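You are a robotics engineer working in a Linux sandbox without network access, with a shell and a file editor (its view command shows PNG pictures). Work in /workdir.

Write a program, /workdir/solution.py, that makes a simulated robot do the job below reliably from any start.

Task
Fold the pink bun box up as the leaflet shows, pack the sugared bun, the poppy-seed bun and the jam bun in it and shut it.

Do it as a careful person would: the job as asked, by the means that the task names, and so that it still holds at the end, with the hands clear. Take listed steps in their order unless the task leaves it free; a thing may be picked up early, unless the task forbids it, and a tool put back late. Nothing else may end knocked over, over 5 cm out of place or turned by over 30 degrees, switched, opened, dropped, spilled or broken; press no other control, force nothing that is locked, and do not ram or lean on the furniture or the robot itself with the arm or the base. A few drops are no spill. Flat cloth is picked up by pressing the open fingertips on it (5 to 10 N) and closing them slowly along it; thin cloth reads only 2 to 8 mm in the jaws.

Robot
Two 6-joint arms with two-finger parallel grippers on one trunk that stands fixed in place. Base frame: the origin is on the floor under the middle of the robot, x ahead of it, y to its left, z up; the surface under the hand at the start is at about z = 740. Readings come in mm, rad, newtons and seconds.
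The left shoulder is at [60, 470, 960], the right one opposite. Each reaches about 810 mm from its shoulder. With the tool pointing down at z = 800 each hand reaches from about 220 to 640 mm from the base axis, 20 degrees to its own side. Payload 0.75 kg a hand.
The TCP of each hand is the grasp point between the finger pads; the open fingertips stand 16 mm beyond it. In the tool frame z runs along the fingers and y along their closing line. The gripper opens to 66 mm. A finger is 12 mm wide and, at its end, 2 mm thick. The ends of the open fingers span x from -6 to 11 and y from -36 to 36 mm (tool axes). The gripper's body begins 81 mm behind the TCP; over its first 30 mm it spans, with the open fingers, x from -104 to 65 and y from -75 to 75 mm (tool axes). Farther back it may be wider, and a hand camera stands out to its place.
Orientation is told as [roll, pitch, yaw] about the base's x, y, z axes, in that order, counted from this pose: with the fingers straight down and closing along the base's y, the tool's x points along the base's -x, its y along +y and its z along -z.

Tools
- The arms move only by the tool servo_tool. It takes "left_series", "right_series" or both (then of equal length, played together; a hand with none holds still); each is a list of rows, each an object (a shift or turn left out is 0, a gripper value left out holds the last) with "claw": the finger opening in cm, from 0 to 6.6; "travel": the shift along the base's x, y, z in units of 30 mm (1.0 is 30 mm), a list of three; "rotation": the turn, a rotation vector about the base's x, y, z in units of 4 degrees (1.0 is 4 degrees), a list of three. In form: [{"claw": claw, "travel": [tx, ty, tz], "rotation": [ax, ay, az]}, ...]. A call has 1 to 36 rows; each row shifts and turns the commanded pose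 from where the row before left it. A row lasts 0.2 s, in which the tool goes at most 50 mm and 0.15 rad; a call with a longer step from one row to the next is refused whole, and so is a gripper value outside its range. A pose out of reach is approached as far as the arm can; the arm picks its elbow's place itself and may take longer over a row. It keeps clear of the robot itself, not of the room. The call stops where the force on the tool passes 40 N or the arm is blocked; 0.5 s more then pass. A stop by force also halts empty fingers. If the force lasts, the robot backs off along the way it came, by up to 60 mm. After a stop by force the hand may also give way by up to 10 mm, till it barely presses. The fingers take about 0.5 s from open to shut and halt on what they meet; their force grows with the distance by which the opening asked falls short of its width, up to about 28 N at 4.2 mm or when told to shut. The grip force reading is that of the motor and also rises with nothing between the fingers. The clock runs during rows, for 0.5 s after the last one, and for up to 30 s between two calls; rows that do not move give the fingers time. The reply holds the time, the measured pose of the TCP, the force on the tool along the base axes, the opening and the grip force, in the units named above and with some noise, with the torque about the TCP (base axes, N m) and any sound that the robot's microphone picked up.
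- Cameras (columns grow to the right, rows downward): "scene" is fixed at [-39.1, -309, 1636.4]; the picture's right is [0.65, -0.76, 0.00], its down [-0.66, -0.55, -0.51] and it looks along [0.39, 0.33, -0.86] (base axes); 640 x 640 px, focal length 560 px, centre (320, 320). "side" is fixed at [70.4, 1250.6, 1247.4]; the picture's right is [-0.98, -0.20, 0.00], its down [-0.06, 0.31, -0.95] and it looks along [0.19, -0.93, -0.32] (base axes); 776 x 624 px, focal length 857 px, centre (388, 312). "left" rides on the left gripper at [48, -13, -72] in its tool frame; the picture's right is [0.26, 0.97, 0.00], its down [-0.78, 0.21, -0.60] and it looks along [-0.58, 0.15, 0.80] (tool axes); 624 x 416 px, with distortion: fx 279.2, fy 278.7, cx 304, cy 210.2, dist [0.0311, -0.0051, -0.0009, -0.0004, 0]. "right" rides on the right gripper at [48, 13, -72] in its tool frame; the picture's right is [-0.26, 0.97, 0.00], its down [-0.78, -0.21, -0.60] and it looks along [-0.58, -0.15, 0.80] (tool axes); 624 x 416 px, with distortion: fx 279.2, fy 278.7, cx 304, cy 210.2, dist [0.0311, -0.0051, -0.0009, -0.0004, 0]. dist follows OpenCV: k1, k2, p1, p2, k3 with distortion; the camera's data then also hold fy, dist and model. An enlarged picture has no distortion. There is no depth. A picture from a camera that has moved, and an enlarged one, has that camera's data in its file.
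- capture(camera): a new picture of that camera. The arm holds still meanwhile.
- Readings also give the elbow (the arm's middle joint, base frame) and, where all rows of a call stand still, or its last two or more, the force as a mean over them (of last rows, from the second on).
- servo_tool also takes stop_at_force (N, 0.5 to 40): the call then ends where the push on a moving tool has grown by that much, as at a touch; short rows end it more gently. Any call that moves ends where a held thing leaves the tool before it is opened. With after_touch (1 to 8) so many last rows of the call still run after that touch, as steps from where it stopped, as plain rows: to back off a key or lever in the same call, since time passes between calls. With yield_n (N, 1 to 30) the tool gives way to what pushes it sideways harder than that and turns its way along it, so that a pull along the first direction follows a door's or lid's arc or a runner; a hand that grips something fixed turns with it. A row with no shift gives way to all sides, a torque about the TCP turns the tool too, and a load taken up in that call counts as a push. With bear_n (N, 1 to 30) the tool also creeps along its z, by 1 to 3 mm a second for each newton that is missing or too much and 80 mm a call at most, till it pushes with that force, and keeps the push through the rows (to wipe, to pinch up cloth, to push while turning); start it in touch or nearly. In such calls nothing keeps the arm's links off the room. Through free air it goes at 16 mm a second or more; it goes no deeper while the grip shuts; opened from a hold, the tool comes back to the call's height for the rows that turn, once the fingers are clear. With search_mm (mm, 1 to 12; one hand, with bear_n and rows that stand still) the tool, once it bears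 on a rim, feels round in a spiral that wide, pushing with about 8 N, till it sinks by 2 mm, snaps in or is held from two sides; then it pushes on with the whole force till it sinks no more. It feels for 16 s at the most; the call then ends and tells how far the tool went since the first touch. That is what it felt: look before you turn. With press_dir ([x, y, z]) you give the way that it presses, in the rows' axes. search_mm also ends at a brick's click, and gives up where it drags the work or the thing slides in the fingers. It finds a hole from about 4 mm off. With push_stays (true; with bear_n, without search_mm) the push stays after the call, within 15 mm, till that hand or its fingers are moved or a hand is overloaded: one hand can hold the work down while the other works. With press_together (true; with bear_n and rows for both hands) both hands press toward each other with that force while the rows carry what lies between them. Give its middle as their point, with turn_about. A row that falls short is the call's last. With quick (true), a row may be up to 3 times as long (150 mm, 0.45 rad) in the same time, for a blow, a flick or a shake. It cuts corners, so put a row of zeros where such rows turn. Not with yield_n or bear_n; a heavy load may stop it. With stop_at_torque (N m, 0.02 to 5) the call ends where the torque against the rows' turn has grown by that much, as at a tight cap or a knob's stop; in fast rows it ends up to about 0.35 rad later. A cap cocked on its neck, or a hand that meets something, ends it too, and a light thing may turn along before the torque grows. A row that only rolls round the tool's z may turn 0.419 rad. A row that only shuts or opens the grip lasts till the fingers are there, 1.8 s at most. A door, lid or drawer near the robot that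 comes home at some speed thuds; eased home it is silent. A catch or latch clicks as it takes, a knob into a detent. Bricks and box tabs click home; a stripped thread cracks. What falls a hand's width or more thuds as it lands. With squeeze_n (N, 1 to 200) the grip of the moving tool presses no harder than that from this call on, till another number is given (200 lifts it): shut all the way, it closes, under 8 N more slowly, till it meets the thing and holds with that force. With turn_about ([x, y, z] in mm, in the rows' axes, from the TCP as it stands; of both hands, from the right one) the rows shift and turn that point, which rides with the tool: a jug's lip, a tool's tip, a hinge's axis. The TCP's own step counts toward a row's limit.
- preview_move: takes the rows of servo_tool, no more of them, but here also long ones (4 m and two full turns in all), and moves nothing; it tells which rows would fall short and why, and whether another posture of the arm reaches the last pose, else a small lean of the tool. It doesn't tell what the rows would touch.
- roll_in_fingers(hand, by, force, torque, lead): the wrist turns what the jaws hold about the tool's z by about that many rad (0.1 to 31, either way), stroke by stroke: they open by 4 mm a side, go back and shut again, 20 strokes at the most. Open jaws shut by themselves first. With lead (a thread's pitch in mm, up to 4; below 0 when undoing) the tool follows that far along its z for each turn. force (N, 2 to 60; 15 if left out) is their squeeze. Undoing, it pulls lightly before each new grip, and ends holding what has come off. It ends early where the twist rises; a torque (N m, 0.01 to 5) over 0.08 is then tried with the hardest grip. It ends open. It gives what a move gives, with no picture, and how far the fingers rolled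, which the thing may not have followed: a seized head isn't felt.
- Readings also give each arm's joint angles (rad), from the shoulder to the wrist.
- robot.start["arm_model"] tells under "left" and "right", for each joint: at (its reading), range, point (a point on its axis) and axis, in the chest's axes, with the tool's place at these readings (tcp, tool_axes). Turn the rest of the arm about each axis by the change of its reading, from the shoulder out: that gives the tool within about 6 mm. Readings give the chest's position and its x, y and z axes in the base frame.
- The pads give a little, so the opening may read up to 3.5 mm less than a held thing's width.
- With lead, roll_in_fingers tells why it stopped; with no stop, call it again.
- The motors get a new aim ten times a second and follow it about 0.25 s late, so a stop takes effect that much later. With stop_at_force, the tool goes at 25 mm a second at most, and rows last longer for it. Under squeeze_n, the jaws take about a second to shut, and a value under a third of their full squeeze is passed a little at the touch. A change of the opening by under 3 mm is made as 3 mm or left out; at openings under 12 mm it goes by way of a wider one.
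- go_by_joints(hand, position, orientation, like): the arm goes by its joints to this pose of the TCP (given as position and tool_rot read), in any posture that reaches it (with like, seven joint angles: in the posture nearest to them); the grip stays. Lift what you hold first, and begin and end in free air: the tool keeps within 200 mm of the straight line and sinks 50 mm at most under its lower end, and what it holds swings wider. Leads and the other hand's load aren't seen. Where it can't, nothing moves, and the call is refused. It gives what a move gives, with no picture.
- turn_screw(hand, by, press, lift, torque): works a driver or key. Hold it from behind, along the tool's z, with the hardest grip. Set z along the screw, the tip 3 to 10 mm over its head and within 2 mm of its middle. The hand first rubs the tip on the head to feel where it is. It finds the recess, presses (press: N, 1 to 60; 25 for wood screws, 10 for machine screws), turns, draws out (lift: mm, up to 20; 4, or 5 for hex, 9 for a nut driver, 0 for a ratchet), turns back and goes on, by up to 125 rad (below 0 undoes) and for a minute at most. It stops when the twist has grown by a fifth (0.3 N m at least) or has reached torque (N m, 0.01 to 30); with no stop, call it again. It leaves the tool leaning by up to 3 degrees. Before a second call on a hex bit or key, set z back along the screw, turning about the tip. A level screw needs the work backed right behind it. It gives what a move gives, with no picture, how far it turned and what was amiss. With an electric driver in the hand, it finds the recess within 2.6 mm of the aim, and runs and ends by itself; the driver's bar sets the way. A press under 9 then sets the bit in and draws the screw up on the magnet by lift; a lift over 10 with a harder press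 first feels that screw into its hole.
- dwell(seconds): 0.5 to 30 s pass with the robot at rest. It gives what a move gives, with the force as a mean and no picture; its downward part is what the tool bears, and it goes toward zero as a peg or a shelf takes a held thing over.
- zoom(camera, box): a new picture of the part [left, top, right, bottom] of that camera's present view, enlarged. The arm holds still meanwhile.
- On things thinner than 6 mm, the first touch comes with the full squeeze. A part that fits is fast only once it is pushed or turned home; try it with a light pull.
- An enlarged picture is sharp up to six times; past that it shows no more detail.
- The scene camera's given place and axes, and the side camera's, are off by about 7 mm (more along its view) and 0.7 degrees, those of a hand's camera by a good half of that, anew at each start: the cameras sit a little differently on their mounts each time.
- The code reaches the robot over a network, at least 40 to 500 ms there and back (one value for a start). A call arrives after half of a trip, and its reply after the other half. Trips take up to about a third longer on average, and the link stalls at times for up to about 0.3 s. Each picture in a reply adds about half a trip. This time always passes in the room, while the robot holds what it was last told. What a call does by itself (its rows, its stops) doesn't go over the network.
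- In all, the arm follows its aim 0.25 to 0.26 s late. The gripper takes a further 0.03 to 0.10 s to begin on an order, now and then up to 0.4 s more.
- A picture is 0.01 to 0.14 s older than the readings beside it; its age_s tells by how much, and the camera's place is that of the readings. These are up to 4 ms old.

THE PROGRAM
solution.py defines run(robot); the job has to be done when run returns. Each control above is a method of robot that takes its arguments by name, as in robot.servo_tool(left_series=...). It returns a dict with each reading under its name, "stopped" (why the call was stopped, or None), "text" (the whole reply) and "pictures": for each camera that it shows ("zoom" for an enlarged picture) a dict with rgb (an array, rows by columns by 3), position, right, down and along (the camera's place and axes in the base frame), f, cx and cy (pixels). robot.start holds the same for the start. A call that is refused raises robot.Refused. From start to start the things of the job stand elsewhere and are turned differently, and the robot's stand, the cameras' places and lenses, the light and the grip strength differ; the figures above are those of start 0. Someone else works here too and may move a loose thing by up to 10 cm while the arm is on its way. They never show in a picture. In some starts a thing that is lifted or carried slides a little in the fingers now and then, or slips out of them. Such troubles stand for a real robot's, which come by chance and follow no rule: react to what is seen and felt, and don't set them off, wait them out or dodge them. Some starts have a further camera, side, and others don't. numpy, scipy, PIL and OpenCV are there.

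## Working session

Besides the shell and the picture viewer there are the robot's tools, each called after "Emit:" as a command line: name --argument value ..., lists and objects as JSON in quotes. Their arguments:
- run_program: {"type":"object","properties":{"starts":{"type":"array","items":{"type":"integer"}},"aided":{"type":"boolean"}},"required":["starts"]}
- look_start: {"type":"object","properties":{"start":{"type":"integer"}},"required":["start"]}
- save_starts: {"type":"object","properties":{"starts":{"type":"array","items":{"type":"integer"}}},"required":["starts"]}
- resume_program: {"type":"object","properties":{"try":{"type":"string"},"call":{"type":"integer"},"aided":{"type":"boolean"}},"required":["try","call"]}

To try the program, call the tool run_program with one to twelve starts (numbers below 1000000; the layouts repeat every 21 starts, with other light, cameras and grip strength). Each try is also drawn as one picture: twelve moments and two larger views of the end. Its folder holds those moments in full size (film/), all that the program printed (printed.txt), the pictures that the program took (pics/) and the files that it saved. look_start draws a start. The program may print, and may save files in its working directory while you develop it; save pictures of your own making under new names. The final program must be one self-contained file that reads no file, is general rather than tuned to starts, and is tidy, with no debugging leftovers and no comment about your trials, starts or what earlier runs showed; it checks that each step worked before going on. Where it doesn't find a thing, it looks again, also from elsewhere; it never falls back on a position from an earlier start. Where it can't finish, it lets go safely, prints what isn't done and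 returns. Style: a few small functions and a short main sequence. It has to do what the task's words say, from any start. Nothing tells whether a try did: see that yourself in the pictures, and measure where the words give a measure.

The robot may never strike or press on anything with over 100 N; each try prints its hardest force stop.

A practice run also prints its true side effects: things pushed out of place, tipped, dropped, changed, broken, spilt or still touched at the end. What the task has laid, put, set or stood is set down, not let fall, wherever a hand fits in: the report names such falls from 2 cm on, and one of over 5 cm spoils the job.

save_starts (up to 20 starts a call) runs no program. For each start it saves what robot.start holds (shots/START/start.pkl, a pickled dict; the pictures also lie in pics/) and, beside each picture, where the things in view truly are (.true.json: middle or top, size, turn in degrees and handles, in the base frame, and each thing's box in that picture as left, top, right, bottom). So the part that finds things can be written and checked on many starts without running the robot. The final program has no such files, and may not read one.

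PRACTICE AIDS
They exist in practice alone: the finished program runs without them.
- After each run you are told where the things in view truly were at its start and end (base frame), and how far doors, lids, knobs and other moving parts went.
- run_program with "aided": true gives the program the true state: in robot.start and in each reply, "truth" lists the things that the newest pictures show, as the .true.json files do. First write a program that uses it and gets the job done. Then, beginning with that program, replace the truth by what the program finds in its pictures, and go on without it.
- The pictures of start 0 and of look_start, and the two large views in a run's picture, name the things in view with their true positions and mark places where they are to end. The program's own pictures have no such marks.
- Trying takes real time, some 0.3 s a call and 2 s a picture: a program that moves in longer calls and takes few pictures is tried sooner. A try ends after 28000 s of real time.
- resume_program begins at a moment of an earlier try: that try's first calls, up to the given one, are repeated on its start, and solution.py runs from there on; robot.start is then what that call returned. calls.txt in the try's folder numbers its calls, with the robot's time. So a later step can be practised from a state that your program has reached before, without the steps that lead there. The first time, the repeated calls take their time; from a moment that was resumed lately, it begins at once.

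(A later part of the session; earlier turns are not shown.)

```bash
cd /workdir && cat dev/core.py dev/rig.py
```

```text
from functools import partial
from itertools import product

import cv2
import numpy as np
from scipy.ndimage import map_coordinates
from scipy.spatial.transform import Rotation

# Lengths are in mm, forces in N; angles are in degrees except for joints and rotation vectors.

TABLE = 740.0
UP = np.array([0.0, 0.0, 1.0])
DOWNWARD = np.diag([-1.0, 1.0, -1.0])


class Trouble(Exception):
    """A step cannot be done or did not work."""


def vec(*values):
    return np.array(values, float)


def unit(v):
    return v / (np.linalg.norm(v, axis=-1, keepdims=True) + 1e-12)


def rotation(v):
    return cv2.Rodrigues(np.asarray(v, float))[0]


def rotvec(R):
    return Rotation.from_matrix(R).as_rotvec()


def about(axis, degrees):
    return rotation(axis * np.radians(degrees))


def sind(degrees):
    return np.sin(np.radians(degrees))


def cosd(degrees):
    return np.cos(np.radians(degrees))


def between(a, b, degrees):
    """The direction that lies so many degrees from a toward b, the two being square to each other."""
    return a * cosd(degrees) + b * sind(degrees)


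def aim(fingers, bulk):
    """The tool's axes for fingers that point one way, with the hand's bulky side toward another."""
    z = unit(fingers)
    x = unit(z * (bulk @ z) - bulk)
    return np.array([x, np.cross(z, x), z]).T


# ---------------------------------------------------------------- arms

LINKS = np.array([[0, 0, 0], [59.55, 0, 299.7], [0, 0, 200], [0, 0, 100], [0, 0, 104.7], [0, 0, 95]])
JOINT_LOW = vec(-3.0, -1.78, 0.1, -3.0, -1.8, -3.0)
JOINT_HIGH = vec(3.0, 1.2, 3.05, 3.0, 2.15, 3.0)
RELAXED = vec(0, 0, 1.5, 0, 1.5, 0)
STIFFNESS = vec(65, 280, 250, 50, 75, 25)
TIP_X, TIP_Z = 3.8, 15.0
CLAW_STEP = 3.3
# The hand as blocks (low and high corner) in the tool's axes, from the point between the fingertips.
HAND = np.array([[[-11, -41, -14], [8, 41, 0]], [[-23, -52, -40], [14, 52, -14]], [[-34, -60, -86], [24, 60, -40]],
                 [[-32, -78, -115], [22, 78, -86]], [[22, -26, -107], [57, 26, -82]], [[-130, -26, -152], [-80, 26, -112]],
                 [[-60, -32, -240], [20, 32, -115]]], float)
HAND_CORNERS = np.array([corner for block in HAND for corner in product(*block.T)])
STAND_FRONT, STAND_TOP = 156, 884


class Pose:
    """Where the point between the fingertips is to be, with the opening and the push to exert."""

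    def __init__(self, tip, R, claw=None, push=(0, 0, 0)):
        self.tip, self.R, self.claw, self.push = np.array(tip, float), R, claw, np.array(push, float)

    def moved(self, shift=(0, 0, 0), claw=None, push=(0, 0, 0)):
        return Pose(self.tip + shift, self.R, self.claw if claw is None else claw, push)

    def drawn_back(self, distance):
        return self.moved(-self.R[:, 2] * distance)

    def toward(self, other, part):
        R = rotation(rotvec(other.R @ self.R.T) * part) @ self.R
        claw = None if None in (self.claw, other.claw) else self.claw + (other.claw - self.claw) * part
        return Pose(self.tip + (other.tip - self.tip) * part, R, claw, self.push + (other.push - self.push) * part)

    def angle_to(self, other):
        return np.degrees(np.linalg.norm(rotvec(other.R @ self.R.T)))

    def clearance(self, points):
        local = (points - self.tip) @ self.R
        return min(np.linalg.norm(local - np.clip(local, *block), axis=1).min() for block in HAND)

    def meets_stand(self):
        x, _, z = (self.tip + HAND_CORNERS @ self.R.T).T
        return ((x < STAND_FRONT) & (z < STAND_TOP)).any()


class Arm:
    """Kinematics of one arm, the errors of its readings, and the give of its joints."""

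    def __init__(self, name, reply):
        self.name, self.side = name, 1 if name == 'left' else -1
        self.shoulder = vec(60, 470 * self.side, 960.2)
        self.axes = np.array([[0, 0, -1], [0, 1, 0], [0, 1, 0], [0, 0, -1], [0, 1, 0], [0, 0, -1]], float)
        self.axes[:, 2] *= self.side
        self.error = np.zeros((3, 6))
        self.bias = np.zeros(6)
        self.read(reply)
        self.aim = self.forward(self.q + self.sag(self.q))[:2]
        self.goal = self.pose()

    def read(self, reply):
        R = Rotation.from_euler('xyz', reply[self.name + '_tool_rot']).as_matrix() @ DOWNWARD
        self.reading = np.array(reply[self.name + '_position']), R
        joints = np.delete(reply[self.name + '_joint angles'], 2)
        p, Q, J = self.forward(joints)[:3]
        miss = np.r_[(self.reading[0] - p) / 1000, rotvec(R @ Q.T) * 0.1]
        J = J * vec(1, 1, 1, 0.1, 0.1, 0.1)[:, None]
        self.q = joints + np.linalg.solve(J.T @ J + 0.01 * np.eye(6), J.T @ miss)
        self.width = reply[self.name + '_width']
        self.force = np.array(reply.get(self.name + '_mean force', reply[self.name + '_wrist_force']))

    def forward(self, q):
        p, R, points, axes = self.shoulder, np.eye(3), [], []
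        for axis, angle, link in zip(self.axes, q, LINKS):
            points.append(p)
            axes.append(R @ axis)
            R = R @ rotation(axis * angle)
            p = p + R @ link
        points, axes = np.array(points), np.array(axes)
        return p, R, np.vstack([np.cross(axes, p - points).T / 1000, axes.T]), points

    def inverse(self, p, R, near):
        wrist = p - R[:, 2] * (LINKS[4, 2] + LINKS[5, 2]) - self.shoulder
        far, upper, fore = np.linalg.norm(wrist), np.linalg.norm(LINKS[1]), LINKS[2, 2] + LINKS[3, 2]
        if not 100 < far < upper + fore - 1:
            raise Trouble(f'a pose is out of the {self.name} arm\'s reach')
        heading, slope = np.arctan2(wrist[1], wrist[0]), np.arctan2(np.hypot(*wrist[:2]), wrist[2])
        lift = slope - np.arccos((upper ** 2 + far ** 2 - fore ** 2) / (2 * upper * far))
        lift -= np.arctan2(LINKS[1, 0], LINKS[1, 2])
        dip = slope + np.arccos((fore ** 2 + far ** 2 - upper ** 2) / (2 * fore * far))
        M = (rotation([0, 0, heading]) @ rotation([0, dip, 0])).T @ R
        a, b, c = np.arctan2(M[1, 2], M[0, 2]), np.arccos(np.clip(M[2, 2], -1, 1)), np.arctan2(M[2, 1], -M[2, 0])
        options = np.array([[heading, lift, dip - lift, a, b, c], [heading, lift, dip - lift, a + np.pi, -b, c + np.pi]])
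        options[:, [0, 3, 5]] *= -self.side
        options = near + (options - near + np.pi) % (2 * np.pi) - np.pi
        return options[np.argmin(np.abs(options - near).sum(1))]

    def weight(self, q):
        """Torque of the links' weight about each joint, in N m."""
        p, R, J, points = self.forward(q)
        centres = [(points[1] + points[2]) / 2, (points[2] + points[4]) / 2, points[4] * 0.45 + p * 0.55 - R[:, 0] * 12]
        torque = np.zeros(6)
        for centre, newtons, last in zip(centres, (7.8, 7.8, 8.8), (2, 3, 6)):
            torque[:last] += (np.cross(centre - points, -UP) * J[3:].T).sum(1)[:last] * newtons / 1000
        return torque

    def sag(self, q):
        return self.bias - self.weight(q) * vec(0, 2.1, 3.0, 8, 10, 0) / 1000

    def friction(self, q):
        return (vec(3.5, 3.5, 3.5, 3, 2.5, 5) + np.abs(self.weight(q)) * vec(0, 1.25, 1.6, 0, 0, 0)) / 1000

    def correction(self, q, error=None):
        """Shift and turn from the tool's pose as read to its true one."""
        error = self.error if error is None else error
        p, _, J, _ = self.forward(q)
        twist = J @ error[0] + np.r_[error[1, 3:] + np.cross(error[1, :3], p - self.shoulder) / 1000, error[1, :3]]
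        return twist[:3], rotation(twist[3:] / 1000)

    def pose(self):
        shift, turn = self.correction(self.q)
        R = turn @ self.reading[1]
        return Pose(self.reading[0] + shift + R @ vec(TIP_X, 0, TIP_Z), R, self.width)

    def joints_for(self, pose, near):
        tcp = pose.tip - pose.R @ vec(TIP_X, 0, TIP_Z)
        q = near
        for _ in range(2):
            shift, turn = self.correction(q)
            q = self.inverse(tcp - shift, turn.T @ pose.R, near)
        if (q < JOINT_LOW).any() or (q > JOINT_HIGH).any():
            raise Trouble(f'a pose is beyond the {self.name} arm\'s joints')
        return q

    def posture(self, poses, spare=8):
        """Joints at the first pose from which the arm can follow all the poses with a little to spare, or None."""
        if any(pose.meets_stand() for pose in poses):
            return None
        poses = [pose.moved(unit(pose.tip - self.shoulder) * spare) for pose in poses]
        for flipped in (False, True):
            try:
                q = self.inverse(poses[0].tip, poses[0].R, RELAXED)
                if flipped:
                    q = (q * vec(1, 1, 1, 1, -1, 1) + vec(1, 1, 1, 2, 1, 2) * np.pi) % (2 * np.pi) - np.pi
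                first = q = self.joints_for(poses[0], q)
                for before, pose in zip(poses, poses[1:]):
                    for part in np.linspace(0, 1, 3 + int(before.angle_to(pose) / 12))[1:]:
                        q = self.joints_for(before.toward(pose, part), q)
                return first
            except Trouble:
                continue
        return None

    def reaches(self, poses):
        return self.posture(poses) is not None

    def rows(self, poses):
        """Servo rows through the poses, led ahead by what friction, weight and the push take away."""
        rows, q, lead = [], self.q, np.zeros(6)
        for pose in poses + [poses[-1], None]:
            if pose is None:
                pose, lead = poses[-1], lead * 0
            ahead = self.joints_for(pose, q)
            lead = np.where(np.abs(ahead - q) > 4e-4, np.sign(ahead - q), lead)
            q = ahead
            load = self.forward(q)[2][:3].T @ pose.push / STIFFNESS
            p, R = self.forward(q + lead * self.friction(q) + self.sag(q) + load)[:2]
            rows.append((p, R))
        claws = [poses[-1].claw] * 3
        for pose in poses[-2::-1]:
            near_start = abs(pose.claw - self.goal.claw) < CLAW_STEP
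            claws.append(claws[-1] if abs(pose.claw - claws[-1]) < CLAW_STEP else self.goal.claw if near_start else pose.claw)
        self.goal, self.goal_q = poses[-1], q
        return [(*row, claw) for row, claw in zip(rows, claws[::-1])]


class Hands:
    """Moves both arms along paths of poses."""

    def __init__(self, robot):
        self.robot = robot
        self.arms = {name: Arm(name, robot.start) for name in ('left', 'right')}
        self.clicked = False

    def take(self, reply):
        for arm in self.arms.values():
            arm.read(reply)
        self.clicked |= 'click' in reply['text'].lower()
        return reply

    def place(self, name, pose, near=RELAXED):
        """Go by the joints, which also makes the commanded pose known."""
        arm = self.arms[name]
        q = arm.joints_for(pose, near)
        p, R = arm.forward(q + arm.sag(q))[:2]
        angles = Rotation.from_matrix(R @ DOWNWARD).as_euler('xyz')
        self.take(self.robot.go_by_joints(hand=name, position=p.tolist(), orientation=angles.tolist(),
                                          like=np.insert(q, 2, 0).tolist()))
        arm.aim, arm.goal = (p, R), pose.moved(claw=arm.goal.claw)

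    def sample(self, paths, step, turn):
        """Cut paths with equally many poses into steps that both hands take together."""
        last = {name: self.arms[name].goal for name in paths}
        steps = {name: [] for name in paths}
        for i in range(max(map(len, paths.values()))):
            ahead = {name: path[min(i, len(path) - 1)] for name, path in paths.items()}
            count = 1
            for name, pose in ahead.items():
                pose = ahead[name] = pose.moved(claw=last[name].claw if pose.claw is None else None, push=pose.push)
                count = max(count, np.linalg.norm(pose.tip - last[name].tip) / step, pose.angle_to(last[name]) / turn,
                            abs(pose.claw - last[name].claw) / 22, np.linalg.norm(pose.push - last[name].push) / 5)
            count = int(np.ceil(count - 1e-6))
            for name, pose in ahead.items():
                steps[name] += [last[name].toward(pose, (k + 1) / count) for k in range(count)]
            last = ahead
        return steps

    def move(self, paths, step=25, turn=6, may_stop=False, **options):
        """Follow the paths, given by hand as a pose or a list of poses."""
        paths = {name: path if isinstance(path, list) else [path] for name, path in paths.items()}
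        aims = {name: self.arms[name].rows(poses) for name, poses in self.sample(paths, step, turn).items()}
        series = {name: [] for name in aims}
        for row in zip(*aims.values()):
            shifts = [(p - self.arms[name].aim[0], rotvec(R @ self.arms[name].aim[1].T))
                      for name, (p, R, _) in zip(aims, row)]
            parts = int(max(max(np.linalg.norm(d) / 49, np.linalg.norm(w) / 0.147) for d, w in shifts)) + 1
            for name, (p, R, claw), (d, w) in zip(aims, row, shifts):
                series[name] += [{'travel': (d / 30 / parts).tolist(), 'rotation': (np.degrees(w) / 4 / parts).tolist(),
                                  'claw': float(np.clip(claw / 10, 0, 6.6))}] * parts
                self.arms[name].aim = p, R
        for i in range(0, len(next(iter(series.values()))), 36):
            stopped = self.play({name: rows[i:i + 36] for name, rows in series.items()}, **options)
            if stopped and may_stop:
                return
            if stopped:
                raise Trouble(stopped)

    def play(self, series, **options):
        """Send rows to the arms. Gives the reason if they were not played out."""
        reply = self.take(self.robot.servo_tool(**{name + '_series': rows for name, rows in series.items()}, **options))
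        stopped = reply['stopped'] or ('an arm cannot go where it has to' if 'out of reach' in reply['text'] else None)
        for arm in self.arms.values() if stopped else ():
            arm.aim, arm.goal = arm.forward(arm.q + arm.sag(arm.q))[:2], arm.pose().moved(claw=arm.goal.claw)
        return stopped

    def grip(self, name, claw, squeeze=200):
        self.arms[name].goal.claw = claw
        self.play({name: [{'claw': claw / 10}]}, squeeze_n=squeeze)

    def wait(self, seconds):
        self.take(self.robot.dwell(seconds=seconds))

    def settle(self, paths, within=1.0, **options):
        """Move through free air, then creep up on the last poses until the readings agree."""
        self.move(paths, **options)
        for _ in range(4):
            off = {name: self.arms[name].goal for name in paths
                   if np.linalg.norm(self.arms[name].pose().tip - self.arms[name].goal.tip) > within}
            if not off:
                break
            for name in off:
                arm = self.arms[name]
                arm.bias += np.clip(arm.goal_q - arm.q, -0.01, 0.01) * 0.35
            self.move(off)


# ---------------------------------------------------------------- moving about the box

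OTHER = {'left': 'right', 'right': 'left'}
LOOKOUTS = {'left': [(290, 220, 1000)], 'right': [(290, -220, 1000), (430, -220, 1000), (330, -350, 1000), (270, -60, 1020)]}


class Rig:
    """The hands and the eyes, with the moves that all steps share."""

    def __init__(self, robot):
        self.robot, self.hands = robot, Hands(robot)
        self.arms, self.move, self.eyes = self.hands.arms, self.hands.move, Eyes(self.hands)
        self.flat_place = self.packing_place = self.trouble = None
        self.locked = set()

    @property
    def box(self):
        return self.eyes.box

    def drawn_in(self, name, pose):
        """The pose, brought toward the shoulder as far as the arm needs it."""
        arm = self.arms[name]
        inward = unit((arm.shoulder - pose.tip) * [1, 1, 0])
        return next((pose.moved(inward * far) for far in range(0, 200, 10) if arm.reaches([pose.moved(inward * far)])), pose)

    def above(self, name, pose):
        """The pose raised clear of the box's highest edge."""
        return self.drawn_in(name, pose.moved(UP * max(0, self.box.surface()[:, 2].max() + 30 - pose.tip[2])))

    def travel(self, name, pose, back=70, then=()):
        """Go to a pose from above and along the fingers, in a posture that suits the poses to follow."""
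        way = [self.above(name, pose.drawn_back(back)), pose.drawn_back(back), pose]
        posture = self.arms[name].posture([*way, *then], 0)
        if posture is None:
            raise Trouble(f'the {name} hand cannot reach its work')
        self.move({name: self.above(name, self.arms[name].goal)}, step=40)
        self.hands.place(name, way[0], posture)
        self.hands.settle({name: way}, step=30)

    def approach(self, name, pose, back=70, then=()):
        self.travel(name, pose, back, then)
        self.locate(name)

    def station(self, name, tip):
        """Take a free hand to a place high over the table, fingers down and open."""
        if np.linalg.norm(self.arms[name].goal.tip - tip) > 1:
            self.move({name: self.above(name, self.arms[name].goal).moved(claw=66)}, step=40)
            self.hands.place(name, Pose(tip, DOWNWARD))

    def let_go(self, name, claw=34, back=90):
        """Take the push off, open the fingers if they are shut, and draw them out."""
        goal = self.arms[name].goal
        if goal.push.any():
            self.move({name: goal.moved()})
        if goal.claw < 10:
            self.hands.grip(name, max(claw, self.arms[name].width + 8))
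        if goal.tip[2] < self.box.surface()[:, 2].max() + 25:
            goal = self.arms[name].goal
            self.move({name: [goal.drawn_back(3), self.drawn_in(name, goal.drawn_back(back))]})

    def park(self, *names):
        for name in sorted(names, key=lambda name: self.arms[name].goal.claw < 20):
            self.let_go(name)
            self.station(name, vec(270, 400 * SIDES[name], 1020))

    def first_in_reach(self, name, paths):
        """The index of the first of the paths that the arm can follow."""
        for index, path in enumerate(paths):
            if self.arms[name].reaches([path[0].drawn_back(70), *path]):
                return index
        raise Trouble(f'the {name} hand cannot reach its work')

    def look(self, name):
        return self.eyes.track(self.eyes.shoot(name))

    def locate(self, name):
        """Look at the box from a hand and from afar, and search for it if it is not where it was."""
        before, pictures = self.box.place, []
        for camera in (name, 'scene'):
            pictures.append(self.eyes.shoot(camera))
            if self.eyes.track(pictures[-1]):
                return
        self.eyes.search(pictures, 112, 40)
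        if not any([self.eyes.track(picture) for picture in pictures[::-1]]):
            raise Trouble('the box is not to be seen')
        if (np.abs(self.box.place - before) > (15, 15, 8)).any():
            raise Trouble('the box was moved')

    def check(self, name, crease, expected, least):
        """See that a crease has stayed folded."""
        self.eyes.expect(crease, expected, 7)
        self.eyes.loosen(2, 1)
        pictures = [self.eyes.shoot(camera) for camera in dict.fromkeys((name, 'scene'))]
        self.eyes.gauge(pictures, crease)
        if not any([self.eyes.track(picture) for picture in pictures]) or self.box.angles[crease] < least:
            raise Trouble(f'the {crease} does not stay folded')

    def review(self, creases):
        """Find the box and some of its folds afresh."""
        self.station('left', vec(*LOOKOUTS['left'][0]))
        pictures = [self.eyes.shoot('left'), self.eyes.shoot('scene')]
        self.eyes.loosen(8, 4)
        if not any([self.eyes.track(picture) for picture in pictures]):
            self.eyes.search(pictures, 112, 40)
        for crease in creases * 2:
            self.eyes.expect(crease, self.box.angles[crease], 6)
            self.eyes.gauge(pictures, crease)
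        self.eyes.loosen(4, 2)
        self.locate('left')
        self.park('left')


def survey(rig):
    """Find the blank, and look at it from several sides with each hand to learn where the hands truly are."""
    eyes = rig.eyes
    eyes.x[PLACE] = 380, 150, 0
    for name in SIDES:
        rig.station(name, vec(*LOOKOUTS[name][0]))
    pictures = [eyes.shoot(camera) for camera in ('left', 'right', 'scene')]
    if not all([eyes.find_fingers(picture, 66) for picture in pictures[:2]]):
        raise Trouble('the hand cameras do not show the fingers')
    eyes.search(pictures, 256, 64)
    if not any([eyes.track(picture) for picture in pictures]):
        raise Trouble('the blank is not to be seen')
    for name in SIDES:
        rig.park(OTHER[name])
        look_around(rig, name)
    buns = np.array(list(find_buns(rig, BUN_PLACES).values()))
    ahead = np.clip(rig.box.surface()[:, 0].min() + 60, 353, 360)
    rig.flat_place = roomiest([(ahead, y, 0) for y in np.linspace(176 + (ahead - 353) * 0.7, 210, 8)], rig.box, buns)
    rig.packing_place = roomiest([(345, 50, 0), (341, 58, 0), (338, 66, 0)], rig.box.folded(dict.fromkeys(UPRIGHT, 90)), buns)


def look_around(rig, name):
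    arm, seen = rig.arms[name], 0
    for x, y, height, swing, lean in ((-90, 0, 170, -25, 10), (-40, 90, 110, -60, 0), (-60, -60, 90, 3, 25),
                                      (-100, 20, 60, -25, 0), (60, 40, 130, -35, -15)):
        spot = vec(max(rig.box.place[0], 340) + x, rig.box.place[1] + y * arm.side, TABLE + height)
        out = unit((spot - arm.shoulder) * [1, 1, 0])
        views = [Pose(spot - out * back, about(np.cross(out, UP), lean + min(back / 4, 20)) @ about(UP, swing * arm.side) @ DOWNWARD, 66)
                 for back in range(0, 400, 20)]
        view = next((view for view in views if arm.reaches([arm.goal, arm.goal.toward(view, 0.5), view])), None)
        if view:
            rig.move({name: view}, step=45, turn=8)
            seen += rig.look(name)
    if seen < 3:
        raise Trouble(f'the {name} hand does not see the blank')


UPRIGHT = ('front', 'back', 'right outer', 'right top', 'right inner', 'right front ear', 'right back ear')


def roomiest(places, box, buns):
    """The first place at which the box keeps well clear of the buns, or else the one with the most room."""
    def room(place):
        return min(85, np.linalg.norm(Box(place, box.angles).surface()[:, None, :2] - buns[:, :2], axis=2).min())

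    return vec(*max(places, key=room))


def pressing(box, name, u, v, swing=0):
    """The pose in which a hand presses on the flat card, leaning to its own side."""
    inward = between(-SIDES[name] * box.v, box.u, swing)
    return Pose(box.at(u, v * SIDES[name], CARD + 2.7), aim(between(-UP, inward, 33), inward), 14)


def hold(rig, name, u):
    """Press the base on the table."""
    poses = [[pressing(rig.box, name, u, *spot)] for spot in ((76, 0), (86, 0), (92, 8), (94, 18))]
    pose, = poses[rig.first_in_reach(name, poses)]
    rig.travel(name, pose.moved(UP * 6))
    rig.move({name: pose.moved(push=-UP * 26)}, step=3)


DRAG_SPOTS = [(30, 84, 0), (30, 84, -25), (30, 84, 25), (30, 135, 0), (20, 135, 25), (0, 200, 0), (0, 200, 25), (-30, 205, 35),
              (30, 0, 0), (30, 0, -25)]


def drag(rig, place, push=7):
    """Slide the blank to a place with a hand on either end."""
    start, spots = rig.box, {}
    for name in SIDES:
        paths = [[pressing(box, name, *spot) for box in (start, Box(place, start.angles))] for spot in DRAG_SPOTS]
        spots[name] = DRAG_SPOTS[rig.first_in_reach(name, paths)]
        rig.approach(name, pressing(start, name, *spots[name]).moved(UP * 20))

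    def poses(where, height, force):
        return {name: pressing(Box(where, start.angles), name, *spot).moved(UP * height, push=-UP * force)
                for name, spot in spots.items()}

    def line():
        left, right = (arm.pose().tip for arm in rig.arms.values())
        return (left + right) / 2, np.degrees(np.arctan2(*(left - right)[1::-1]))

    start = rig.box
    rig.hands.settle(poses(start.place, 6, 0))
    rig.move(poses(start.place, 0, push), step=3)
    (middle, heading), reached, target = line(), start.place, place
    for _ in range(3):
        way = [poses(reached + (target - reached) * k / 6, 0, push) for k in range(1, 7)]
        rig.move({name: [step[name] for step in way] for name in spots}, step=8, turn=2)
        now, turn = line()[0], line()[1] - heading
        reached = np.r_[(now + about(UP, turn) @ (start.origin - middle))[:2], start.place[2] + turn]
        rig.eyes.forget(PLACE, vec(8, 8, 4), reached)
        target = target + (place - reached) * 0.8
        if (np.abs(place - reached) < (5, 5, 2)).all() or not all(
                rig.arms[name].reaches([pose]) for name, pose in poses(target, 0, 0).items()):
            break
    rig.move(poses(reached, 8, 0))
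    rig.move({name: pose.drawn_back(90) for name, pose in poses(reached, 8, 0).items()})
    for name in SIDES:
        rig.locate(name)
    rig.park(*SIDES)


def wall_grip(box, wall, claw):
    """The pose in which a hand has the standing front wall or a locked side wall between its fingers."""
    if wall == 'front':
        down = between(box.u, -UP, box.angles['front'])
        return Pose(box.on('front', -53.5 - 36, 58), aim(between(down, -box.v, 33), -box.v), claw)
    return Pose(box.at(-12, 102.8 * SIDES[wall], 42), aim(between(-UP, box.u, 15), -box.u), claw)


def take_wall(rig, name, wall, push=0):
    rig.approach(name, wall_grip(rig.box, wall, 50).drawn_back(50), 30)
    pose = wall_grip(rig.box, wall, 36)
    rig.hands.settle({name: pose})
    rig.hands.grip(name, 0)
    rig.move({name: pose.moved(claw=0, push=-UP * push)})


def carry(rig, place):
    """Slide the box to a place by a wall, with the left hand if that reaches."""
    wall = min(rig.locked, default='front')
    ends = [wall_grip(box, wall, 0).drawn_back(far) for far in (80, 0) for box in (rig.box, Box(place, rig.box.angles))]
    name = 'left' if wall != 'right' or rig.arms['left'].reaches(ends) else 'right'
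    take_wall(rig, name, wall)
    start = rig.box
    path = [wall_grip(Box(start.place + (place - start.place) * k / 4, start.angles), wall, 0) for k in range(1, 5)]
    rig.hands.settle({name: path}, step=10, turn=3)
    rig.eyes.forget(PLACE, vec(4, 4, 3), place)
    rig.let_go(name, 40, 70)
    rig.locate(name)
    rig.park(name)


def arrange(rig, slide, place, within):
    """Bring the box to a working place, unless it is near enough. After trouble it has to be nearer."""
    for share in (0.5 if rig.trouble else 1, 1, 1, 1, 1):
        if (np.abs(rig.box.place - place) < vec(*within) * share).all():
            return
        slide(rig, place)
    raise Trouble('the box does not slide into place')
```

```bash
cd /workdir && cat dev/ops.py
```

```text
# ---------------------------------------------------------------- folding

# For each flap that lies on the table: where its edge is taken, which way the hand's bulk faces, how far it is rocked.
EDGES = {'left back ear': ((79, 151.8), vec(1, 0, 0), 38), 'right back ear': ((79, -151.8), vec(1, 0, 0), 38),
         'right inner': ((-28, -232.8), vec(1, 0, 0), 35), 'front': ((-114.7, 22), vec(0, 1, 0), 28),
         'left inner': ((-6, 231), vec(-1, 0, 0), 30)}


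def pinch_path(box, crease, tilt):
    """One pad finds a flat flap's edge while the other fingertip presses on the card; then the hand rocks back."""
    edge, bulk, top = EDGES[crease]
    out, bulk = box.R @ PANELS[crease][2], box.R @ bulk

    def tilted(angle):
        return between(out, UP, angle) * 33, aim(between(-UP, out, angle), bulk)

    def finding(angle, gap, height=0, down=0, inward=0):
        half, R = tilted(angle)
        return Pose(box.at(*edge, height) + out * gap - half, R, 66, -UP * down - out * inward)

    def rocking(angle):
        half, R = tilted(angle)
        return Pose(box.at(*edge, CARD) - out * 67 + half, R, 52, -UP * 22)

    return ([finding(-4, 4, 12), finding(-4, 4, 5), finding(-4, 3, 0, 3), finding(-4, -1, 0, 3, 2),
             finding(tilt, -1, 0, 3, 1), finding(tilt, -1, 0, 22)],
            [rocking(angle) for angle in np.arange(tilt + 0.5, 3, 0.5)], [rocking(angle) for angle in np.linspace(6, top, 5)])


def raised(box, crease):
    return box.angles[crease] > 0.3 * EDGES[crease][2] - 2


def pinch_up(rig, crease):
    """Raise a flap's edge off the table, unless it stands off it already."""
    arm, top = rig.arms['left'], EDGES[crease][2]
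    for tilt in (-1.2, -0.6, -1.8, -1.2):
        if raised(rig.box, crease):
            return
        rig.approach('left', pinch_path(rig.box, crease, tilt)[0][0], 25)
        find, lift, rock = pinch_path(rig.box, crease, tilt)
        rig.hands.settle({'left': find[1]})
        rig.move({'left': find[2:]}, step=2)
        rig.hands.grip('left', 52, 6)
        rig.move({'left': lift}, may_stop=True)
        held = arm.width > 56
        if held:
            rig.move({'left': rock}, turn=4, may_stop=True, squeeze_n=12)
            rig.hands.wait(2)
        rig.move({'left': arm.goal.moved(push=-UP * 5)}, may_stop=True)
        rig.hands.grip('left', 66)
        rig.move({'left': [arm.goal.moved(UP * 8 + rig.box.R @ PANELS[crease][2] * 8), find[0].moved(UP * 40)]})
        rig.eyes.expect(crease, held * (top * 0.55 - 4), 6)
        rig.eyes.loosen(4, 2)
        rig.locate('left')
    if not raised(rig.box, crease):
        raise Trouble(f'the {crease} does not come up')


def sweep_path(box, crease, end, leans, pitch):
    """One pad takes a flap's raised edge along and lays the flap over."""
    (_, at, out, _), (edge, bulk, _) = PANELS[crease], EDGES[crease]
    length, start = (vec(*edge, 0) - at) @ out, min(box.angles[crease], 45)
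    hinge, out, bulk = box.at(*(edge - out[:2] * length), CARD / 2), box.R @ out, box.R @ bulk
    below = min((length * sind(start) - 0.5) / sind(84 - leans[0]), 0.3 * length)

    def pad(angle, gap=0, press=0, height=0):
        lean = np.interp(angle, (50, 178), leans)
        R = aim(between(between(-UP, -out, lean), bulk, pitch), bulk)
        outer, along = R[:, 1] * np.sign(R[:, 1] @ out), between(out, UP, angle)
        depth = np.interp(angle, (50 - leans[0], 80 - leans[0], 178), (below, 0.3 * length, 0.42 * length))
        point = hinge + along * length - between(out, UP, max(angle, 84 - lean)) * depth + out * gap
        point[2] = max(point[2], TABLE + 4.9 * abs(R[2, 0]) + 2.3 * abs(outer[2]) + CARD * 2 * angle / 180) + height
        claw = np.interp(angle, (90, 140), (66, 36))
        return Pose(point - outer * claw / 2, R, claw, -along * press)

    return [pad(start, 7, 0, 10), pad(start, 6)] + [pad(a, 0, np.interp(a, (40, 70), (3, 0))) for a in np.linspace(start, end, 14)]


SWEEP_LEANS = (((2, 2), 0), ((2, 30), 0), ((14, 30), 0), ((14, 30), 20), ((20, 45), 22), ((28, 48), 30))


def sweep_over(rig, name, crease, end, seconds, options):
    """Fold a flap far over while the other hand holds the base, so that it springs back to upright."""
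    pinch_up(rig, crease)
    rig.park(name)
    hold(rig, OTHER[name], 26)
    choice = options[rig.first_in_reach(name, [sweep_path(rig.box, crease, end, *option) for option in options])]
    path = sweep_path(rig.box, crease, end, *choice)
    rig.approach(name, path[0], then=path)
    path = sweep_path(rig.box, crease, end, *choice)
    rig.hands.settle({name: path[1]})
    rig.move({name: path[2:]}, step=8)
    rig.hands.wait(seconds)
    rig.move({name: [pose.moved(UP * 3) for pose in path[:6:-1]] + [path[6].moved(UP * 50)]}, step=15)
    rig.check(name, crease, 88, 68)


def straddle(leading, trailing, R):
    """The pose with one pad at a point, and the other so far from it along the closing line (a vector)."""
    return Pose(leading + trailing / 2, R, np.linalg.norm(trailing))


def roll_path(hinge, out, inward, fingers, bulk, radius):
    """One finger sweeps a standing flap round its crease while the other backs the panel that bears it."""
    R = aim(fingers, bulk)
    path = []
    for angle in (-55, -20, 10, 40, 70, 100, 125, 145, 160, 168):
        point = between(out, inward, angle) * np.interp(angle, (100, 160), (radius, 29))
        behind = np.interp(angle, (100, 160, 176), (14, 4, 1))
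        path.append(straddle(hinge + point, -inward * max(point @ inward + behind, 2), R))
    return path


def ear_path(box, side, lean):
    out, front = box.v * SIDES[side], box.turns[NAMES.index('front')]
    return roll_path(box.on('front', -53.5 - 28, 103.5 * SIDES[side]), out, front[:, 2], between(front[:, 0], -out, lean), -out, 29)


def roll_ear(rig, side):
    lean = (28, 38)[rig.first_in_reach(side, [ear_path(rig.box, side, lean) for lean in (28, 38)])]
    rig.approach(side, ear_path(rig.box, side, lean)[0].drawn_back(45))
    path = ear_path(rig.box, side, lean)
    rig.hands.settle({side: path[0]})
    rig.move({side: path[1:]}, step=10)
    rig.move({side: [path[-1].moved(rig.box.u * 20, 66), path[-1].moved(rig.box.u * 20 + UP * 60, 66)]})
    rig.check(side, f'{side} front ear', 92, 70)


def crank_pose(box, angle):
    """The jaws hold the left back ear and carry it round the back wall's crease, pressing the box on the table."""
    point = box.folded({'back': angle, 'left back ear': 90}).on('left back ear', 53.5 + 9, 103.5 + 40)
    R = aim(between(-UP, box.u, np.interp(angle, (0, 56, 75), (-32, 24, 26))), -box.u)
    down, back = np.interp(angle, (0, 8, 30, 60), (12, 22, 12, 9)), np.interp(angle, (0, 8, 30), (0, 4, 0))
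    return Pose(point, R, 0, -UP * down - box.u * back)


def raise_back(rig):
    """Stand the back wall up and keep it so."""
    start = max(rig.box.angles['back'], 0)
    rig.approach('left', crank_pose(rig.box, start).moved(UP * 45, 50), 15)
    box, angle = rig.box, 89
    path = [crank_pose(box, a) for a in np.linspace(start, angle, 12)]
    rig.hands.settle({'left': [path[0].moved(UP * 30, 36), path[0].moved(claw=30)]})
    rig.hands.grip('left', 0)
    rig.move({'left': path}, step=4)
    rig.eyes.expect('left back ear', 90, 3)
    rig.check('scene', 'back', 88, 70)
    for _ in range(3):
        short = 89.5 - rig.box.angles['back']
        if abs(short) < 1.2:
            return
        angle += short
        rig.move({'left': crank_pose(box, angle)})
        rig.eyes.expect('back', 89.5, 3)
        rig.look('scene')


# The outer fingertip (outward from the side wall's crease, height), the opening's pitch, and the push down.
INNER_SWEEP = [(138, 16, 0, 0), (137, 3, 0, 0), (125, 3, 0, 0), (121, 15, 0, 0), (114, 30, 3, 0), (99, 45, 6, 0), (83, 49, 8, 0),
               (68, 48, 12, 0), (51, 43, 16, 0), (39, 31, 18, 0), (33, 17, 18, 0), (31, 7, 18, 2)]


def inner_path(box, side):
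    out = box.v * SIDES[side]
    return [Pose(box.at(6, 105.7 * SIDES[side], height) + out * far, aim(between(between(-UP, -out, 25), box.u, pitch), box.u),
                 0, -UP * down) for far, height, pitch, down in INNER_SWEEP]


def crease_inner(rig, side):
    """Lay the inner wall over, so that it stays standing."""
    path = inner_path(rig.box, side)
    rig.approach(side, path[0].moved(UP * 60, 66), 30, path)
    path = inner_path(rig.box, side)
    rig.hands.settle({side: [path[0].moved(UP * 30), path[1]]})
    rig.move({side: path[2:]}, step=8, turn=4)
    rig.hands.wait(5)
    rig.move({side: [pose.moved() for pose in path[-2:5:-1]] + [path[6].moved(UP * 50, 66)]}, step=12)
    rig.eyes.expect(f'{side} top', 9, 2)
    rig.check(side, f'{side} inner', 92, 65)


def wall_pose(box, side, finger, u, far, height, lean, roll, yaw=0, down=0, inward=0):
    """The open hand comes from outside a side wall, with the corner of its upper (1) or lower (-1) finger at a point."""
    out = box.v * SIDES[side]
    ahead, along = between(-out, box.u, yaw), between(box.u, out, yaw)
    above = between(ahead, UP, lean)
    bulk = between(along, above, roll)
    corner = between(above, -along, roll) * 33 - bulk * 4.9 * min(roll / 20, 1)
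    point = box.at(u, 105.7 * SIDES[side], height) + out * far
    return Pose(point - corner * finger, aim(between(-UP, ahead, lean), bulk), 66, -UP * down - out * inward)


def crease_outer(rig, side):
    """Wedge a fingertip under the outer wall's end and lift it once, so that it stays off the table."""
    def pose(angle, radius, press=0, down=0):
        far, height = radius * cosd(angle), level + radius * sind(angle)
        return wall_pose(rig.box, side, -1, 6, far, height, 38, 0, 0, down + press * sind(angle), press * cosd(angle))

    level = 1.3
    rig.approach(side, pose(0, 78).moved(UP * 75), 10)
    rig.hands.settle({side: [pose(0, 76).moved(UP * 25), pose(0, 74).moved(UP * 3)]})
    rig.move({side: pose(0, 73, 0, 4)}, step=2)
    level += rig.arms[side].pose().tip[2] - pose(0, 73).tip[2]
    rig.move({side: [pose(0, 72, 3, 2), pose(0, 66, 5, 2)]}, step=1.5)
    rig.move({side: [pose(2, 66, 5), pose(6, 66, 5), pose(12, 66, 4)]}, step=2)
    rig.move({side: [pose(angle, 64, 3) for angle in range(22, 80, 11)]}, step=6)
    rig.hands.wait(1)
    rig.move({side: [pose(60, 66), pose(40, 72), pose(25, 85), pose(25, 85).moved(UP * 75)]}, step=12)
    rig.check(side, f'{side} outer', 30, 16)


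# The outer wall's angle, the lower fingertip's distance from its crease, the hand's lean and roll.
WALL_RISE = [(18, 85, 54, 0), (18, 58, 54, 0), (30, 55, 57, 0), (40, 55, 57, 5), (50, 53, 57, 18), (60, 51, 60, 30),
             (70, 48, 64, 40), (80, 46, 67, 48), (90, 45, 70, 53)]


def rise_path(box, side):
    return [wall_pose(box, side, -1, 18, along * cosd(angle) + sind(angle), CARD / 2 + along * sind(angle) - cosd(angle), lean, roll)
            for angle, along, lean, roll in WALL_RISE]


# The upper fingertip's place (outward from the crease, height), the hand's yaw, its push down and inward.
TOP_TOUCH = [(-8, 68, -1, 0, 0), (-8, 65, 0, 6, 0)]
TOP_BEND = [(-9, 65, 7, 12, 1), (-10, 64, 9, 17, 3), (-12, 63, 10, 20, 4), (-13, 62, 10, 24, 3), (-13, 61, 10, 28, 2)]
TOP_KEEP = [(-13, 63, 7, 14, 2), (-12, 64, 3, 9, 1)]
TOP_AFRESH = [(-11, 66, 2, 0, 0), (-11, 70, 2, 0, 0), (-11, 65, 2, 2, 0), (-11, 64, 2, 7, 1)]
TOP_LOCK = [(-11, 63, 4, 15, 3), (-12, 62, 7, 21, 3), (-12, 62, 9, 25, 2), (-13, 61, 10, 29, 1), (-13, 61, 10, 33, 1),
            (-13, 61, 10, 37, 1)]


def top_path(box, side, rows):
    """The upper finger's edge presses on the wall's top while the lower finger backs the wall."""
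    return [wall_pose(box, side, 1, -38, far, height, 65, 60, *rest) for far, height, *rest in rows]


def home_path(box, side):
    """From inside the box, the shut fingers swing the inner wall down against the ears."""
    out = box.v * SIDES[side]
    R = aim(between(between(-UP, out, 40), box.u, 6), -box.u)
    return [Pose(box.at(3, 105.7 * SIDES[side], height) + out * far, R, 0, out * push) for far, height, push in
            ((-52, 90, 0), (-48, 64, 0), (-42, 42, 0), (-30, 26, 1), (-22, 20, 0), (-14, 14, 1), (-7, 12, 3), (-4, 12, 4))]


def raise_wall(rig, side):
    """Stand the outer wall up and bend its top over the ears."""
    path = rise_path(rig.box, side)
    rig.approach(side, path[0].drawn_back(30).moved(UP * 30), 20, path + top_path(rig.box, side, TOP_BEND))
    path = rise_path(rig.box, side)
    rig.hands.settle({side: path[:2]}, step=10)
    rig.move({side: path[2:]}, step=6, turn=4)
    rig.move({side: top_path(rig.box, side, TOP_TOUCH + TOP_BEND)}, step=3, turn=4)
    rig.move({side: top_path(rig.box, side, TOP_KEEP)}, step=3)
    rig.eyes.expect(f'{side} outer', 88, 3)


def press_home(rig, side, path):
    """Press on the wall's top and on the inner wall until its tabs click into the base."""
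    far, box = OTHER[side], rig.box
    rig.hands.clicked = False
    for _ in range(2):
        rig.move({side: top_path(box, side, TOP_AFRESH)}, step=3)
        rig.move({far: path[5:]}, step=3)
        for pose, pusher in zip(top_path(box, side, TOP_LOCK), (7, 7, 6, 5, 5, 5)):
            rig.move({side: pose, far: path[pusher]}, step=3, may_stop=True, stop_at_force=40)
            rig.hands.wait(1.5)
            if rig.hands.clicked:
                return
        rig.move({far: path[4], side: top_path(box, side, TOP_KEEP[-1:])}, step=5)


def lock_wall(rig, side):
    far, inward = OTHER[side], -rig.box.v * SIDES[side]
    raise_wall(rig, side)
    rig.let_go(far)
    path = home_path(rig.box, side)
    rig.travel(far, path[0], 40, path)
    rig.move({far: path[1:5]}, step=6)
    press_home(rig, side, path)
    pusher, presser = rig.arms[far].goal.moved(inward * 25 + UP * 10), rig.arms[side].goal
    rig.move({far: [pusher, pusher.drawn_back(90), pusher.drawn_back(95).moved(claw=34)]})
    rig.move({side: [presser.moved(), presser.moved(UP * 15), presser.moved(UP * 15).drawn_back(60)]}, step=8)
    if not rig.hands.clicked:
        raise Trouble(f'the {side} wall does not click home')
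    for crease in ('top', 'inner', 'back ear', 'front ear'):
        rig.eyes.expect(f'{side} {crease}', 90, 1)
    rig.eyes.expect('front', 90, 1)
    rig.eyes.expect('back', 87, 2)
    rig.eyes.loosen(5, 3)
    rig.check(far, f'{side} outer', 90, 78)
    rig.eyes.expect(f'{side} outer', 90, 0.5)
    rig.locked.add(side)
```

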